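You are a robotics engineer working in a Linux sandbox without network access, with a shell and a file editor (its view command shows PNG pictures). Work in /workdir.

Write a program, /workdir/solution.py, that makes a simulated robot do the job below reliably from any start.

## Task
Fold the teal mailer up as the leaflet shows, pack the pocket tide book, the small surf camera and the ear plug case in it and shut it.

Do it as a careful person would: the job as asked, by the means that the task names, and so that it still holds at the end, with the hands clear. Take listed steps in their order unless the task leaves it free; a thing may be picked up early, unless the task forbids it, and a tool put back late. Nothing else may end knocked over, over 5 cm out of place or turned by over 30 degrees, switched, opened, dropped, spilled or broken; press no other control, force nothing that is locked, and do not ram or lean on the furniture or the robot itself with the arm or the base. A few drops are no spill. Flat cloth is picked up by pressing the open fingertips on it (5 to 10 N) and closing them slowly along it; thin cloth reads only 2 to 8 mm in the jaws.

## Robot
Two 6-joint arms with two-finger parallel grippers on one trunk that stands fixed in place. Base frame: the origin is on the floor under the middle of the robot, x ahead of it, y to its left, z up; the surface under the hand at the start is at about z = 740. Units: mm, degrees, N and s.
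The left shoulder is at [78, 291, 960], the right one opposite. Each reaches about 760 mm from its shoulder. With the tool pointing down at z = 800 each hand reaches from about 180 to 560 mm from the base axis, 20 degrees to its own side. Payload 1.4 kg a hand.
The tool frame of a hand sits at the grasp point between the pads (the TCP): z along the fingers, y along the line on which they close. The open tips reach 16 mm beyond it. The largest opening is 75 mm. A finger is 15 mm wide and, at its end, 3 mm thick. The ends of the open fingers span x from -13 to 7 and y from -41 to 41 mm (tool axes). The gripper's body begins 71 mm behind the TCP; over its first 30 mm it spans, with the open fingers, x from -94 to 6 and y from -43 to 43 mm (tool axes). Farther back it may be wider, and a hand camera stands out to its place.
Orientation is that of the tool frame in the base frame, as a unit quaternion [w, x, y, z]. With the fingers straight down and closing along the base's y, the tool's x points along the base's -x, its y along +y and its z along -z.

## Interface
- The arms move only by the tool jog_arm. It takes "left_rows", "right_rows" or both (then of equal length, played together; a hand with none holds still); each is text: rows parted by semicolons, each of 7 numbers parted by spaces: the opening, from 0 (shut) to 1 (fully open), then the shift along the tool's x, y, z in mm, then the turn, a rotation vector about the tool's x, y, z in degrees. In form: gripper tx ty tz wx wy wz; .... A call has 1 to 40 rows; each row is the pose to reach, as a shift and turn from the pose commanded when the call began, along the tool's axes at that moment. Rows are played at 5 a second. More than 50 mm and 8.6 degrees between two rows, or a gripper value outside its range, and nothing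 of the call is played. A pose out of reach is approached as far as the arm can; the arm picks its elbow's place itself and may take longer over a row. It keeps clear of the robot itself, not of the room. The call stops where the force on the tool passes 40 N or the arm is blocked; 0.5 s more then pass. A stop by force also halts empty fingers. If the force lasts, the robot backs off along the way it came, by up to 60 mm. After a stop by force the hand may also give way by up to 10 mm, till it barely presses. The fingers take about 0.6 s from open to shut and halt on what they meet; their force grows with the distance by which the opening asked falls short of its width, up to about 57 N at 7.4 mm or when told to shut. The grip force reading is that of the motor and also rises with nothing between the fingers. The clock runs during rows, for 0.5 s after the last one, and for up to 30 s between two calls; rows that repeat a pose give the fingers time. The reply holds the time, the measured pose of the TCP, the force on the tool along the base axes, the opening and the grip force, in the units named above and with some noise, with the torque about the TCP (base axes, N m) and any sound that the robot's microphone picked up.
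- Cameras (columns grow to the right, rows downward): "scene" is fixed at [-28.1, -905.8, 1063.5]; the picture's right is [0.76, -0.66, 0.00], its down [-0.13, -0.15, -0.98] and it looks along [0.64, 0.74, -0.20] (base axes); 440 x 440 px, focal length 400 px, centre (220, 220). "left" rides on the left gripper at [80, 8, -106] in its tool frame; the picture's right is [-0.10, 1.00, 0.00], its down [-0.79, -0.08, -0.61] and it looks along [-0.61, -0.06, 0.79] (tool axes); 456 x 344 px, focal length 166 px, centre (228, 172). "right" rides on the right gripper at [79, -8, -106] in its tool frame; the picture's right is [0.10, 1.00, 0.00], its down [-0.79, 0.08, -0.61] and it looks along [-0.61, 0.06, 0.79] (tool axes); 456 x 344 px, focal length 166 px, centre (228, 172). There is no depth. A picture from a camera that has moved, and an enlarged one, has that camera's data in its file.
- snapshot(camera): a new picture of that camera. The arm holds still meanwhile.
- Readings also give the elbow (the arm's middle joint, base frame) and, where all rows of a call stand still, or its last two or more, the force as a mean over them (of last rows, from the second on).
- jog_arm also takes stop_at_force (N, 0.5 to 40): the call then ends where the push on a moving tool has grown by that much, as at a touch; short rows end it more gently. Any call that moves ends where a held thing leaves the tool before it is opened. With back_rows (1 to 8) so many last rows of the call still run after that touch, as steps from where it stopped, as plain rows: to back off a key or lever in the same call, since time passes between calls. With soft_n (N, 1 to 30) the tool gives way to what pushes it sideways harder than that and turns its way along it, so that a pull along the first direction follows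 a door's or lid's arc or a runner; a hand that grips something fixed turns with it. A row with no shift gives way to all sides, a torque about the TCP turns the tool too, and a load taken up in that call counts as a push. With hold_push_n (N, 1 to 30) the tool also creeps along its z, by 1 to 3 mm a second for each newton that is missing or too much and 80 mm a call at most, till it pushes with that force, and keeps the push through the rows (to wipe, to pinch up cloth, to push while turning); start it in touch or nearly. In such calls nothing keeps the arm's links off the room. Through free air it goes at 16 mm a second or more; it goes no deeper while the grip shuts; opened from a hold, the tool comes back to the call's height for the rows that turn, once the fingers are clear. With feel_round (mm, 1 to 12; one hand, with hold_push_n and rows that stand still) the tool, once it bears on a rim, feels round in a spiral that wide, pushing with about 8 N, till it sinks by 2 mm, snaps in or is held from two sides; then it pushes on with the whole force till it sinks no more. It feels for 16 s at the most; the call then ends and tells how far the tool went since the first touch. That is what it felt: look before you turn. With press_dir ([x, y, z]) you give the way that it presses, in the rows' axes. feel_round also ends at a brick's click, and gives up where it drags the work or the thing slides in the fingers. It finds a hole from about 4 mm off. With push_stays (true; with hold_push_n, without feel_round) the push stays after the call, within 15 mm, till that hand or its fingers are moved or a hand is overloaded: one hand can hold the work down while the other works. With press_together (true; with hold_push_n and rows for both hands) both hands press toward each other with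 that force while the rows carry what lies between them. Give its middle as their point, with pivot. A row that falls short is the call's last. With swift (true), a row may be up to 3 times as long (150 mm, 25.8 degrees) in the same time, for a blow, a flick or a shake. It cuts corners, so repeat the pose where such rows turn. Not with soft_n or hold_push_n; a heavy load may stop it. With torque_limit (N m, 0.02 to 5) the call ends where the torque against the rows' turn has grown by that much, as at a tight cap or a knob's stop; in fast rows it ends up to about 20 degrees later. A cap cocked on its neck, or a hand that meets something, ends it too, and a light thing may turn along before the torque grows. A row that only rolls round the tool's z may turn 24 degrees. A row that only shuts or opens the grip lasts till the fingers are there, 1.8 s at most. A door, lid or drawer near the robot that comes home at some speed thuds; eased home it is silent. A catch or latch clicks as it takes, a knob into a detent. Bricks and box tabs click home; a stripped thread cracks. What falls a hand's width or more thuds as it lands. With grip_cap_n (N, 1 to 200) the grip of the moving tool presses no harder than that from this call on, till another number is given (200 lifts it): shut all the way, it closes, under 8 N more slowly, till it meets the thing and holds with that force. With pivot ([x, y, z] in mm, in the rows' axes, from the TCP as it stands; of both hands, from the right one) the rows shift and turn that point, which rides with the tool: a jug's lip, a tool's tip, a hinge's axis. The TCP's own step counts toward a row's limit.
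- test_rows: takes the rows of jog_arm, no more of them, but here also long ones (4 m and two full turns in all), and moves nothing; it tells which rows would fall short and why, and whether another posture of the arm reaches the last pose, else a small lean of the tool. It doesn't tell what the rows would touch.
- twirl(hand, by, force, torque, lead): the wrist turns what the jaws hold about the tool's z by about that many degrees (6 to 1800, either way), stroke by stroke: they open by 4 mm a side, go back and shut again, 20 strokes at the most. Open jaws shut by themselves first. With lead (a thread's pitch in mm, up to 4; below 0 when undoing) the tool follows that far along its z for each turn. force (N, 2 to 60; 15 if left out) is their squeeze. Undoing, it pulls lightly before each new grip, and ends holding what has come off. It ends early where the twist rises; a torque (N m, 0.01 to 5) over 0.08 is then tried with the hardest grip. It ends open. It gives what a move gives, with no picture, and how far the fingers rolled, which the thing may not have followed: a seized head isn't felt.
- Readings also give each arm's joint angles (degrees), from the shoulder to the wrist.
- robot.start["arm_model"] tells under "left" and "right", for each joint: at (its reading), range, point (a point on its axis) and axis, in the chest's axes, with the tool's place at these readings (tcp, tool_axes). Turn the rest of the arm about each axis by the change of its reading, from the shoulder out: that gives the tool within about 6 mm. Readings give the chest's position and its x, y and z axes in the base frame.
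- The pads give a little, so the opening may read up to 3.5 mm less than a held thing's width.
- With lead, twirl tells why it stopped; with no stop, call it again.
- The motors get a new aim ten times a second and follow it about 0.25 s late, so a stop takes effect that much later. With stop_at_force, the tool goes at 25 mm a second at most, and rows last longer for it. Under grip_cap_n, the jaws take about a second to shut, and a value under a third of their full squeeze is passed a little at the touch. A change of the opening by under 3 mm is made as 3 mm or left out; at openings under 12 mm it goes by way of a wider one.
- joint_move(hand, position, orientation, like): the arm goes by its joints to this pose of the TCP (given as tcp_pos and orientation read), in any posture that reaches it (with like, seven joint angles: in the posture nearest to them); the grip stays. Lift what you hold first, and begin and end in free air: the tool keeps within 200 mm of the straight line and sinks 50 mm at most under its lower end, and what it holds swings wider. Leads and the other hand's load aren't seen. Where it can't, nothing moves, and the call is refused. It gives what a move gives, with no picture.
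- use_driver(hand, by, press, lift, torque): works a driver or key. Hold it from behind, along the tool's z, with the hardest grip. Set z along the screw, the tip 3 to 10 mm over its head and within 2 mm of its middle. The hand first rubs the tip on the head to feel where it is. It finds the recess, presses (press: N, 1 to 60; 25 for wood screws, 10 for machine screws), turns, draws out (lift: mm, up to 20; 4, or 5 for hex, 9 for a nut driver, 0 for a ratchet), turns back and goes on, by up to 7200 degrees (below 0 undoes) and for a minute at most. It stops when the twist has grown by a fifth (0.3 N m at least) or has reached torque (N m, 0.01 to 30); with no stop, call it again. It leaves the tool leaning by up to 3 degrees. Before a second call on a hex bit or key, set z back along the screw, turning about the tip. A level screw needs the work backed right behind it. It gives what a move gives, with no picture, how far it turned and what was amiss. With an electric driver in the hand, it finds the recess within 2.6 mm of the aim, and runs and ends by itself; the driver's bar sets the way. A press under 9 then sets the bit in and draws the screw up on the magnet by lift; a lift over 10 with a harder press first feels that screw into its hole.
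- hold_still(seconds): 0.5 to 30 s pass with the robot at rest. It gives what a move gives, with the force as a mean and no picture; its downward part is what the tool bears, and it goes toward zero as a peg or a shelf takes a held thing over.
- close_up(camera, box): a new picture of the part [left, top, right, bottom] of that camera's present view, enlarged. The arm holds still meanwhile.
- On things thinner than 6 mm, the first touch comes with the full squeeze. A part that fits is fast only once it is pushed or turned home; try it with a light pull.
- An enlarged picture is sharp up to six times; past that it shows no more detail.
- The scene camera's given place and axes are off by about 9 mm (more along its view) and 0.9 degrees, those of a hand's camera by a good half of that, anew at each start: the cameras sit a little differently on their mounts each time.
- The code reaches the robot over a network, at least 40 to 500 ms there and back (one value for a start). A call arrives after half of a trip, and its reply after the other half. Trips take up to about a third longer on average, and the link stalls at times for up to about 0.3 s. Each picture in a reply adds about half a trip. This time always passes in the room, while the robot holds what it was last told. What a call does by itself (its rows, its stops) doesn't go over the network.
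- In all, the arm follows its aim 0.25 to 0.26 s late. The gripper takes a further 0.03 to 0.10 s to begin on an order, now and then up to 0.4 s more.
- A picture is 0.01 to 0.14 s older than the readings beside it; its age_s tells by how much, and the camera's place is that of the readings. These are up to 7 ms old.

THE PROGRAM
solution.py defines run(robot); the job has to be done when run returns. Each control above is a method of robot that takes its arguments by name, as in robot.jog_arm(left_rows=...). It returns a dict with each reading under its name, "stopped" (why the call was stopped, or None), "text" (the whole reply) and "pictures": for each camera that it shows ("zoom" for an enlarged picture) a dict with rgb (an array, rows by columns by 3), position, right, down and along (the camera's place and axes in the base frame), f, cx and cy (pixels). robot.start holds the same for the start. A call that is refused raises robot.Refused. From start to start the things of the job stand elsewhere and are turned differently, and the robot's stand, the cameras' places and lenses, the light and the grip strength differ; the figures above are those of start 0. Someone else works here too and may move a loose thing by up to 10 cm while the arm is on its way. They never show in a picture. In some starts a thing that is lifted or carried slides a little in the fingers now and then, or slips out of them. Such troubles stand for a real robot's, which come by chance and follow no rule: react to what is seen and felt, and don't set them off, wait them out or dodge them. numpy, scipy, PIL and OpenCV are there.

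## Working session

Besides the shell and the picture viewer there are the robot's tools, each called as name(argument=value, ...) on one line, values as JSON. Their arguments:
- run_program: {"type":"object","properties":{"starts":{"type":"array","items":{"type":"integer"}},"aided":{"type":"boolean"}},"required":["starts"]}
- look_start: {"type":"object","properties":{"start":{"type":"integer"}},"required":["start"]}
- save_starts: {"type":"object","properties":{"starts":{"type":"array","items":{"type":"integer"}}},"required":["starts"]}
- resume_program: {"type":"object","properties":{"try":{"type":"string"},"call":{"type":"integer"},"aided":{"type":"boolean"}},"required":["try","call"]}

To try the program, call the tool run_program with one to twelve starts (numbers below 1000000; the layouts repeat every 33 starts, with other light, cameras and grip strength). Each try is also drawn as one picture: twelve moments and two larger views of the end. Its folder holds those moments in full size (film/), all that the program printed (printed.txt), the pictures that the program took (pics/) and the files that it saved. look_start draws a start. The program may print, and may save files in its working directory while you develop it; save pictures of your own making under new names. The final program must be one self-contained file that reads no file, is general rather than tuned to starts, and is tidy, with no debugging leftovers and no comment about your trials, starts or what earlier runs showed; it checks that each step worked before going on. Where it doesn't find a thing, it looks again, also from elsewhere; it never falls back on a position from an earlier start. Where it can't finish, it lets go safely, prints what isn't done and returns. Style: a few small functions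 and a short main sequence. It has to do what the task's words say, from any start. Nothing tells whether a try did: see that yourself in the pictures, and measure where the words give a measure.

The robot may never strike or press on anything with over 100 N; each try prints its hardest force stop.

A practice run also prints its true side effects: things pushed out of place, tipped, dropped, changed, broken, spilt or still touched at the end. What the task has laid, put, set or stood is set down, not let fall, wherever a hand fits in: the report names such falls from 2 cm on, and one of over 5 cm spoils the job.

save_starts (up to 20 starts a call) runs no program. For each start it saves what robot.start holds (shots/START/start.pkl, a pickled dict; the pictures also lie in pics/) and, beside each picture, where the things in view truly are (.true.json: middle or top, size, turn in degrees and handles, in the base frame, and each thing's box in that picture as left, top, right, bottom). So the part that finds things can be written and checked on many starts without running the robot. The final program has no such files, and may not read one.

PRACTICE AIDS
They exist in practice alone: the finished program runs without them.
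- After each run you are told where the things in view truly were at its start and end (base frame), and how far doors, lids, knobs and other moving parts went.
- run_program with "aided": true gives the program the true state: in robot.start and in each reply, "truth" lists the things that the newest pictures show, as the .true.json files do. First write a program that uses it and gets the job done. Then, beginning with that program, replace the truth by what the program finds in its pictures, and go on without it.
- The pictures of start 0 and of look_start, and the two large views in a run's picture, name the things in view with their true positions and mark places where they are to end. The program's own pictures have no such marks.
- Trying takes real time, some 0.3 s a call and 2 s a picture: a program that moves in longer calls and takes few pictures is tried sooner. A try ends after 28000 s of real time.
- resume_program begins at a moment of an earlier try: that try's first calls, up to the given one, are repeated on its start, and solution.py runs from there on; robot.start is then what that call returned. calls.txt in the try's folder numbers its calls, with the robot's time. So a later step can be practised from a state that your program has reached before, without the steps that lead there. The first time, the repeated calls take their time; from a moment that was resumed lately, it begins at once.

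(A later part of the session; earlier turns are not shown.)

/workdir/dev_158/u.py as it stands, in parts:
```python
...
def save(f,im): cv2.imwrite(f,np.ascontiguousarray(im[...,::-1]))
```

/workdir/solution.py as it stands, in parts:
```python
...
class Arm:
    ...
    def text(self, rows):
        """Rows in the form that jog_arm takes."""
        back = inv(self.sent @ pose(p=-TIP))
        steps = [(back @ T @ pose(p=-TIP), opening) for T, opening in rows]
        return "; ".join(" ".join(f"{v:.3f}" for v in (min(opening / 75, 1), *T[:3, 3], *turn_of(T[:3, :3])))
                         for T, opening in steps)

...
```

View /workdir/v/inside.png

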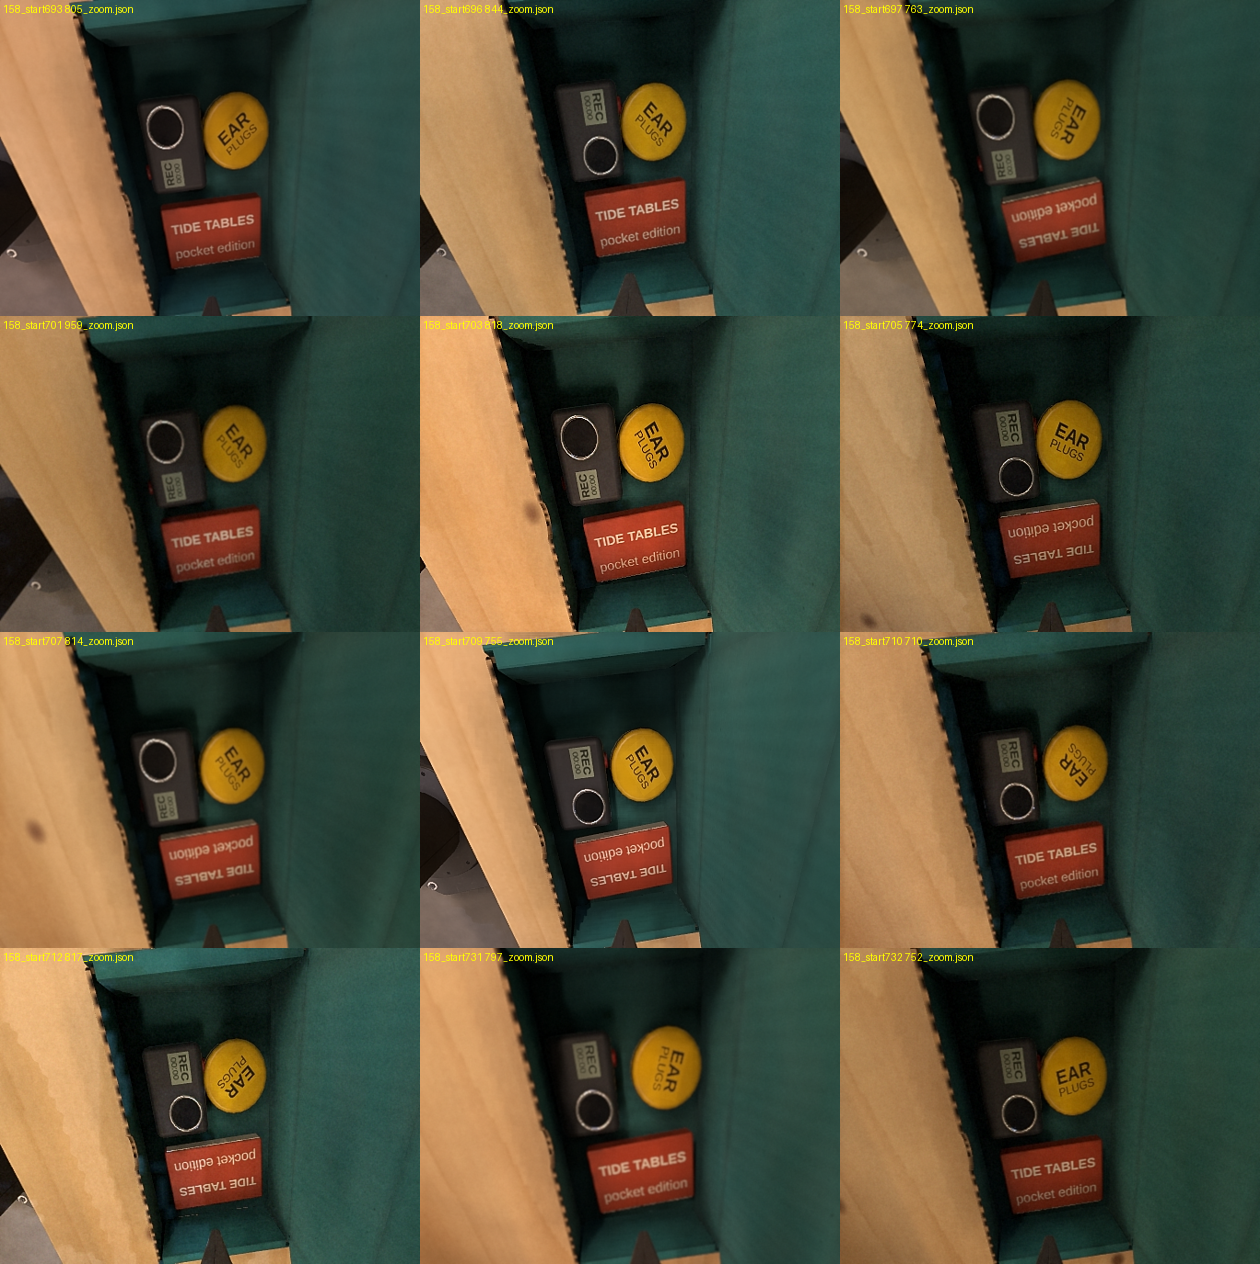

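```bash
cd /workdir; cat dev/inside.py; ls | head -50; ls -d tries/* 2>/dev/null | tail -14
```

```text
import sys,glob,os,json,re,numpy as np
from PIL import Image, ImageDraw
ims=[]
for d in sorted(glob.glob('/workdir/runs/%s_start*'%sys.argv[1])):
    fs=sorted(glob.glob(d+'/pics/*_zoom.json'),key=lambda f:int(os.path.basename(f).split('_')[0]))
    pick=None
    for f in fs:
        j=json.load(open(f)); c=j.get('camera',j) if isinstance(j.get('camera',j),dict) else j
        p,a=np.array(c['position']),np.array(c['along'])
        if 930<p[2]<1040 and 300<p[0]<460 and abs(p[1]-100)<130 and a[2]<-0.55: pick=f
    im=Image.open(pick[:-4]+'png').convert('RGB'); im=im.resize((420,im.height*420//im.width)); ImageDraw.Draw(im).text((3,3),d.split('/')[-1]+' '+os.path.basename(pick),fill='yellow'); ims.append(im)
h=max(i.height for i in ims); W=Image.new('RGB',(420*3,h*((len(ims)+2)//3)))
for k,i in enumerate(ims): W.paste(i,(420*(k%3),h*(k//3)))
W.save('/workdir/v/inside.png')
__pycache__
dev
dev_070
dev_109
dev_119
dev_120
dev_137
dev_141
dev_145
dev_146
dev_152
dev_158
dev_ctx6_backup
final_121.py
final_125.py
final_133.py
final_136.py
final_141.py
final_142.py
final_145.py
final_146.py
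final_152.py
final_158.py
pics
runs
shots
solution.py
start0
v
```

```bash
cd /workdir; ls runs/158_start712 runs/158_start712/film; cat runs/158_start712/printed.txt | tail -20; ls runs | tail -30
```

```text
runs/158_start712:
calls.txt
film
film.png
pics
printed.txt
solution.py

runs/158_start712/film:
00_0s.png
01_49s.png
02_96s.png
03_160s.png
04_251s.png
05_394s.png
06_639s.png
07_788s.png
08_972s.png
09_1197s.png
10_1473s.png
11_1726s.png
Step not achieved at attempt 1: folding the left ears
Step not achieved at attempt 2: folding the left ears
The mailer is folded, packed and shut.
153_start658
155_start632
156_start628
156_start632
156_start633
156_start661
156_start663
156_start665
156_start666
156_start671
156_start698
156_start699
157_start633
157_start661
157_start663
157_start666
157_start698
157_start699
158_start693
158_start696
158_start697
158_start701
158_start703
158_start705
158_start707
158_start709
158_start710
158_start712
158_start731
158_start732
```

View /workdir/runs/158_start712/film.png

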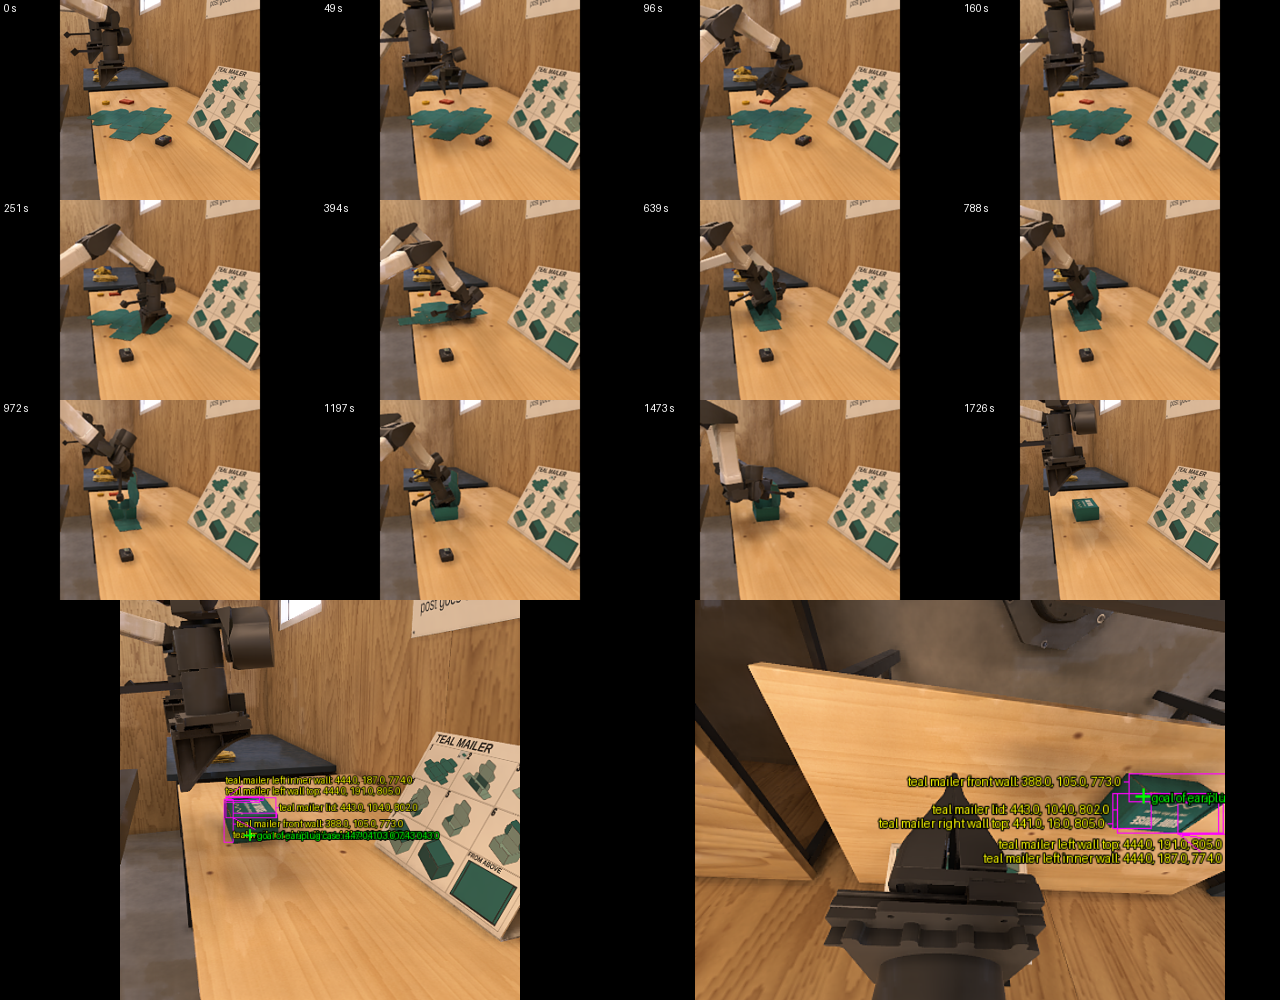

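```bash
cd /workdir; grep -n -i "click" runs/158_start712/calls.txt | head -20
```

```text
(no output)
```

```bash
cd /workdir; tail -5 runs/158_start712/calls.txt | cut -c1-200; grep -n -i -E "click|heard" solution.py | head -20; ls runs/158_start712/pics/*.png | sed 's/.*\///' | sort -n | tr '\n' ' '
```

```text
897 1721.1 s jog_arm
898 1721.3 s close_up
899 1723.1 s jog_arm
900 1724.6 s joint_move
901 1725.9 s hold_still
130:        self.clicks = 0                     # how many were heard so far
144:        self.clicks += "".join(re.findall("heard:.*", reply.get("text", ""))).count("click")
999:    """Close the jaws round a side wall, and press on its top with the palm till the tabs click into the floor."""
1007:    arm.bearing, clicks = vec(4, 0, -80), arm.clicks
1021:        if arm.clicks >= clicks + (2 if tries < 2 else 1):
1765:            raise Trouble("the tabs did not click")
000_left.png 000_right.png 000_scene.png 008_left.png 012_left.png 016_left.png 020_right.png 024_right.png 028_right.png 033_zoom.png 034_left.png 038_zoom.png 039_left.png 043_zoom.png 044_left.png 047_zoom.png 048_left.png 052_zoom.png 053_left.png 057_zoom.png 058_left.png 061_zoom.png 062_left.png 066_zoom.png 067_left.png 071_zoom.png 072_left.png 080_zoom.png 081_right.png 084_zoom.png 085_right.png 089_zoom.png 090_right.png 094_zoom.png 095_right.png 098_zoom.png 099_right.png 103_zoom.png 104_right.png 108_zoom.png 109_right.png 112_zoom.png 113_right.png 117_zoom.png 118_right.png 127_zoom.png 149_zoom.png 152_zoom.png 173_zoom.png 194_left.png 199_right.png 220_left.png 226_right.png 244_left.png 250_right.png 277_zoom.png 282_zoom.png 313_zoom.png 318_zoom.png 345_zoom.png 350_zoom.png 364_zoom.png 369_zoom.png 414_zoom.png 419_zoom.png 425_zoom.png 429_zoom.png 458_zoom.png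 462_zoom.png 468_zoom.png 472_zoom.png 500_zoom.png 505_zoom.png 511_zoom.png 515_zoom.png 558_zoom.png 562_zoom.png 568_zoom.png 573_zoom.png 600_zoom.png 605_zoom.png 629_zoom.png 634_zoom.png 666_zoom.png 671_zoom.png 703_zoom.png 708_zoom.png 714_zoom.png 732_zoom.png 737_zoom.png 743_zoom.png 750_zoom.png 768_zoom.png 773_zoom.png 779_zoom.png 786_zoom.png 806_zoom.png 811_zoom.png 817_zoom.png 845_zoom.png 850_zoom.png 879_zoom.png 885_zoom.png 916_zoom.png 921_zoom.png 951_zoom.png 955_zoom.png 961_zoom.png 966_zoom.png 
```

```bash
cd /workdir; sed -n 995,1035p solution.py; sed -n 1745,1790p solution.py; python3 - <<'E'
from PIL import Image, ImageDraw
fs=['703','708','714','811','817','961','966']
ims=[Image.open(f'/workdir/runs/158_start712/pics/{f}_zoom.png').convert('RGB') for f in fs]
W=Image.new('RGB',(1320,1020))
import numpy as np
for k,(f,i) in enumerate(zip(fs,ims)):
    i=i.resize((440,min(340,i.height*440//i.width)))
    i=Image.fromarray((255*(np.asarray(i)/255.)**0.7).astype('uint8'))
    ImageDraw.Draw(i).text((3,3),f,fill='yellow'); W.paste(i,(440*(k%3),340*(k//3)))
W.save('/workdir/v/w712.png')
E
```

```text
    arm.move(*[pushing((88, 66), 44, a, 3, 22, 45, 66, 28) for a in range(160, 181, 10)], speed=60)


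def lock_wall(arm, station):
    """Close the jaws round a side wall, and press on its top with the palm till the tabs click into the floor."""
    def jaws(inner, opening, z, force, lean=0):
        T = station.hand(arm, (30, arm.side * inner, z), lean, 45) @ pose(p=arm.side * opening / 2 * Y)
        return T, opening, -force * Z

    arm.move(jaws(44, 62, 60, 3, 10), jaws(45, 54, 52, 3), speed=40)
    arm.move(jaws(47, 50, 40, 3), jaws(54, 42, 32, 3), speed=30)
    arm.move(jaws(63, 32, 28, 2), jaws(72, 21, 26, 1), speed=20)
    arm.bearing, clicks = vec(4, 0, -80), arm.clicks
    arm.move(jaws(87.4, 0, 23, 0), speed=20, rest=5, grip_cap_n=200)
    station = station.shifted(0.7 * station.way(Y) @ (arm.at - arm.aim)[:3, 3] * Y)
    for tries in range(5):
        arm.move(jaws(75, 18, 24, 1), speed=20, rest=3, grip_cap_n=200)
        if tries > 1 and arm.side < 0:      # an ear is in the way where its wall leans out
            for end in (1, -1) if tries % 2 else (-1, 1):
                erect(arm.other, station.shifted(8 * X), end)
        arm.move(jaws(87.4, 0, 22, 0), speed=20, rest=5, grip_cap_n=200)
        if not 5 < arm.width < 15:
            raise Trouble("the wall is not between the jaws")
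        arm.move(jaws(87.4, 0, 22, 0), rest=2, grip_cap_n=7)
        arm.move(jaws(87.4, 0, 15, 8), jaws(87.4, 0, 14, 23), speed=18, rest=4, may_stop=True)
        arm.move(jaws(87.4, 0, 16, 2), speed=40)
        if arm.clicks >= clicks + (2 if tries < 2 else 1):
            arm.move((arm.at, 30), rest=3, grip_cap_n=200)
            arm.bearing = np.zeros(3)
            lift(arm, 80)
            return True


# ---------------------------------------------------------------- sliding the flat blank

# pairs of opposite inner corners, each with its way out, and the sense of turning that the pair drives best
NOTCHES = [((136, -56), (1, -1), (-136, 56), (-1, 1), 1), ((136, 56), (1, 1), (-136, -56), (-1, -1), -1),
           ((78, 218), (1, 0.4), (-136, -56), (-1, -1), -1), ((-78, 218), (-1, 0.4), (136, -56), (1, -1), 1)]


def upright(arm, point):
        erect(arm, station.shifted(2 * X), 1)
    else:
        raise_side(arm, station)
    park(arm)
    release_floor(arm.other, station)
    mailer = job.see()
    return mailer[outer] >= 20 and mailer["back"] >= job.enough(83)


def roll_inner(job, arm):
    """Fold a side wall's inner half down over the ears, till its tabs hold it."""
    wall = [(part, -arm.side) for part in ("outer", "top", "inner")]
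    station = job.expect({**dict.fromkeys(wall, 90), "back": 89})
    if job.mailer[wall[0]] < 84:
        hold_floor(arm.other, station)
        roll_wall(arm, station)
        release_floor(arm.other, station)
        if not job.attempt(lock_wall, arm, station):
            hold_floor(arm.other, station)      # a loose wall clings to the jaws
            arm.move((arm.at, 75), rest=3, grip_cap_n=200)
            raise Trouble("the tabs did not click")
        job.mailer = job.mailer.but({"front": 89})
        if job.see()[wall[0]] < 84:
            return False
    job.mailer = job.mailer.but(dict.fromkeys(wall + [(ear, -arm.side) for ear in ("front ear", "back ear")], 90))
    return True


def pack(job, name):
    """Put a thing into the mailer, and see that it lies there."""
    if not (job.tries and lies_in(name, job.arms[0], Station(job.mailer), job.wood)):
        arm, T, width = find(job, name, packing=True)
        if T is None:
            set_aside(job, name, anyway=True)
            return False
        job.places[name] = None
        take(arm, name, T, width)
        stow(arm, Station(job.mailer), name)
    return lies_in(name, job.arms[0], Station(job.see()), job.wood)


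def bend_tuck(job):
    station = job.expect({"lid": 0, "tuck": 78}, 130)
    if job.mailer["tuck"] < job.enough(66):
        hold_wall(job.arms[0], station)
        fold_tuck(job.arms[1], station, job.mailer["tuck"], 130)
```

View /workdir/v/w712.png

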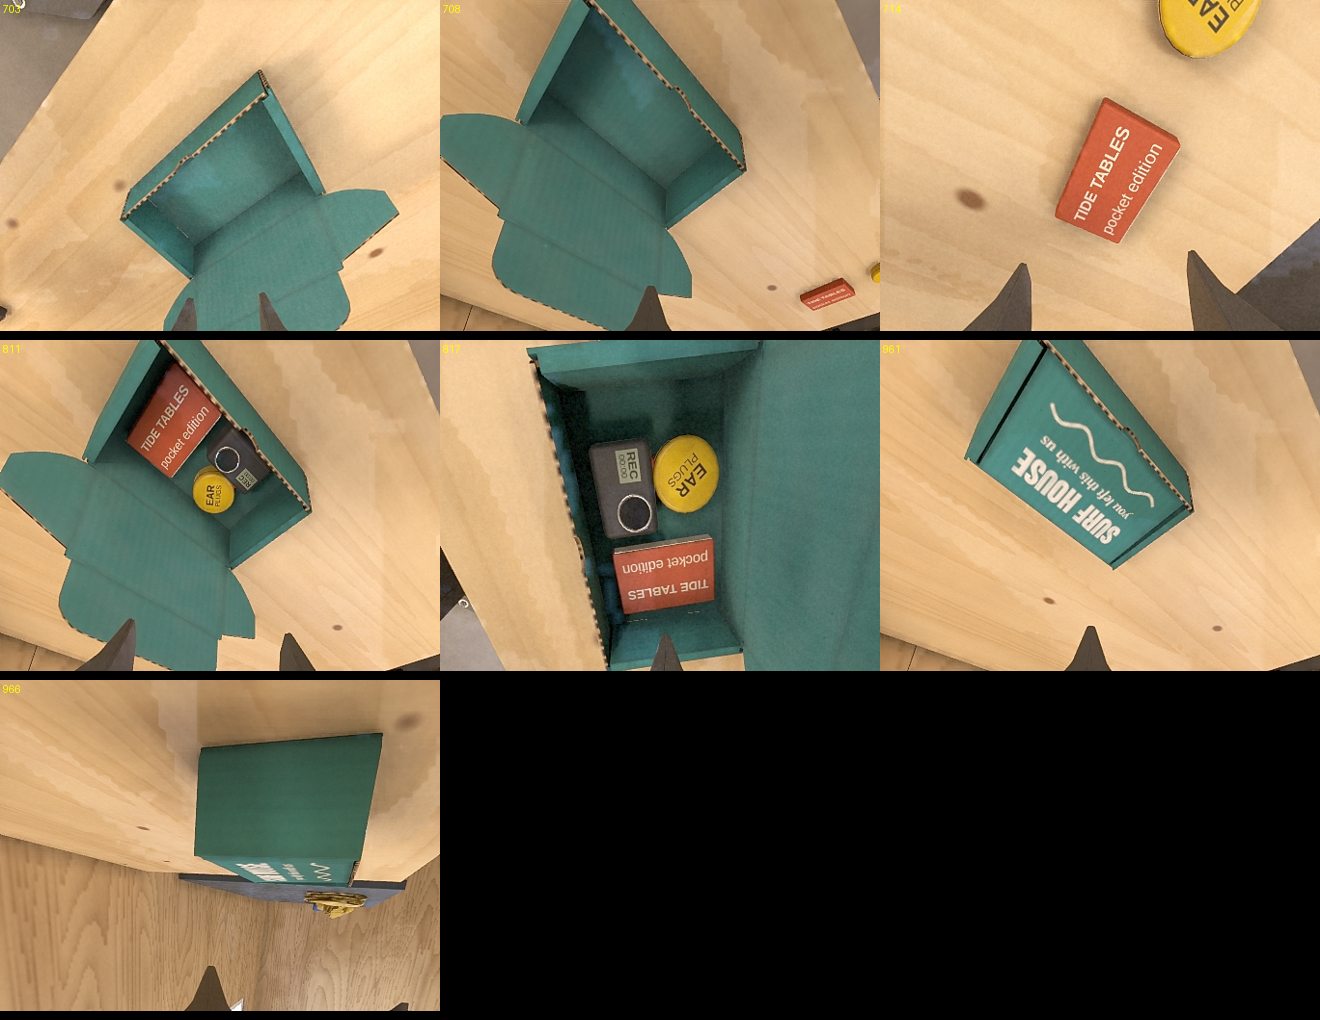

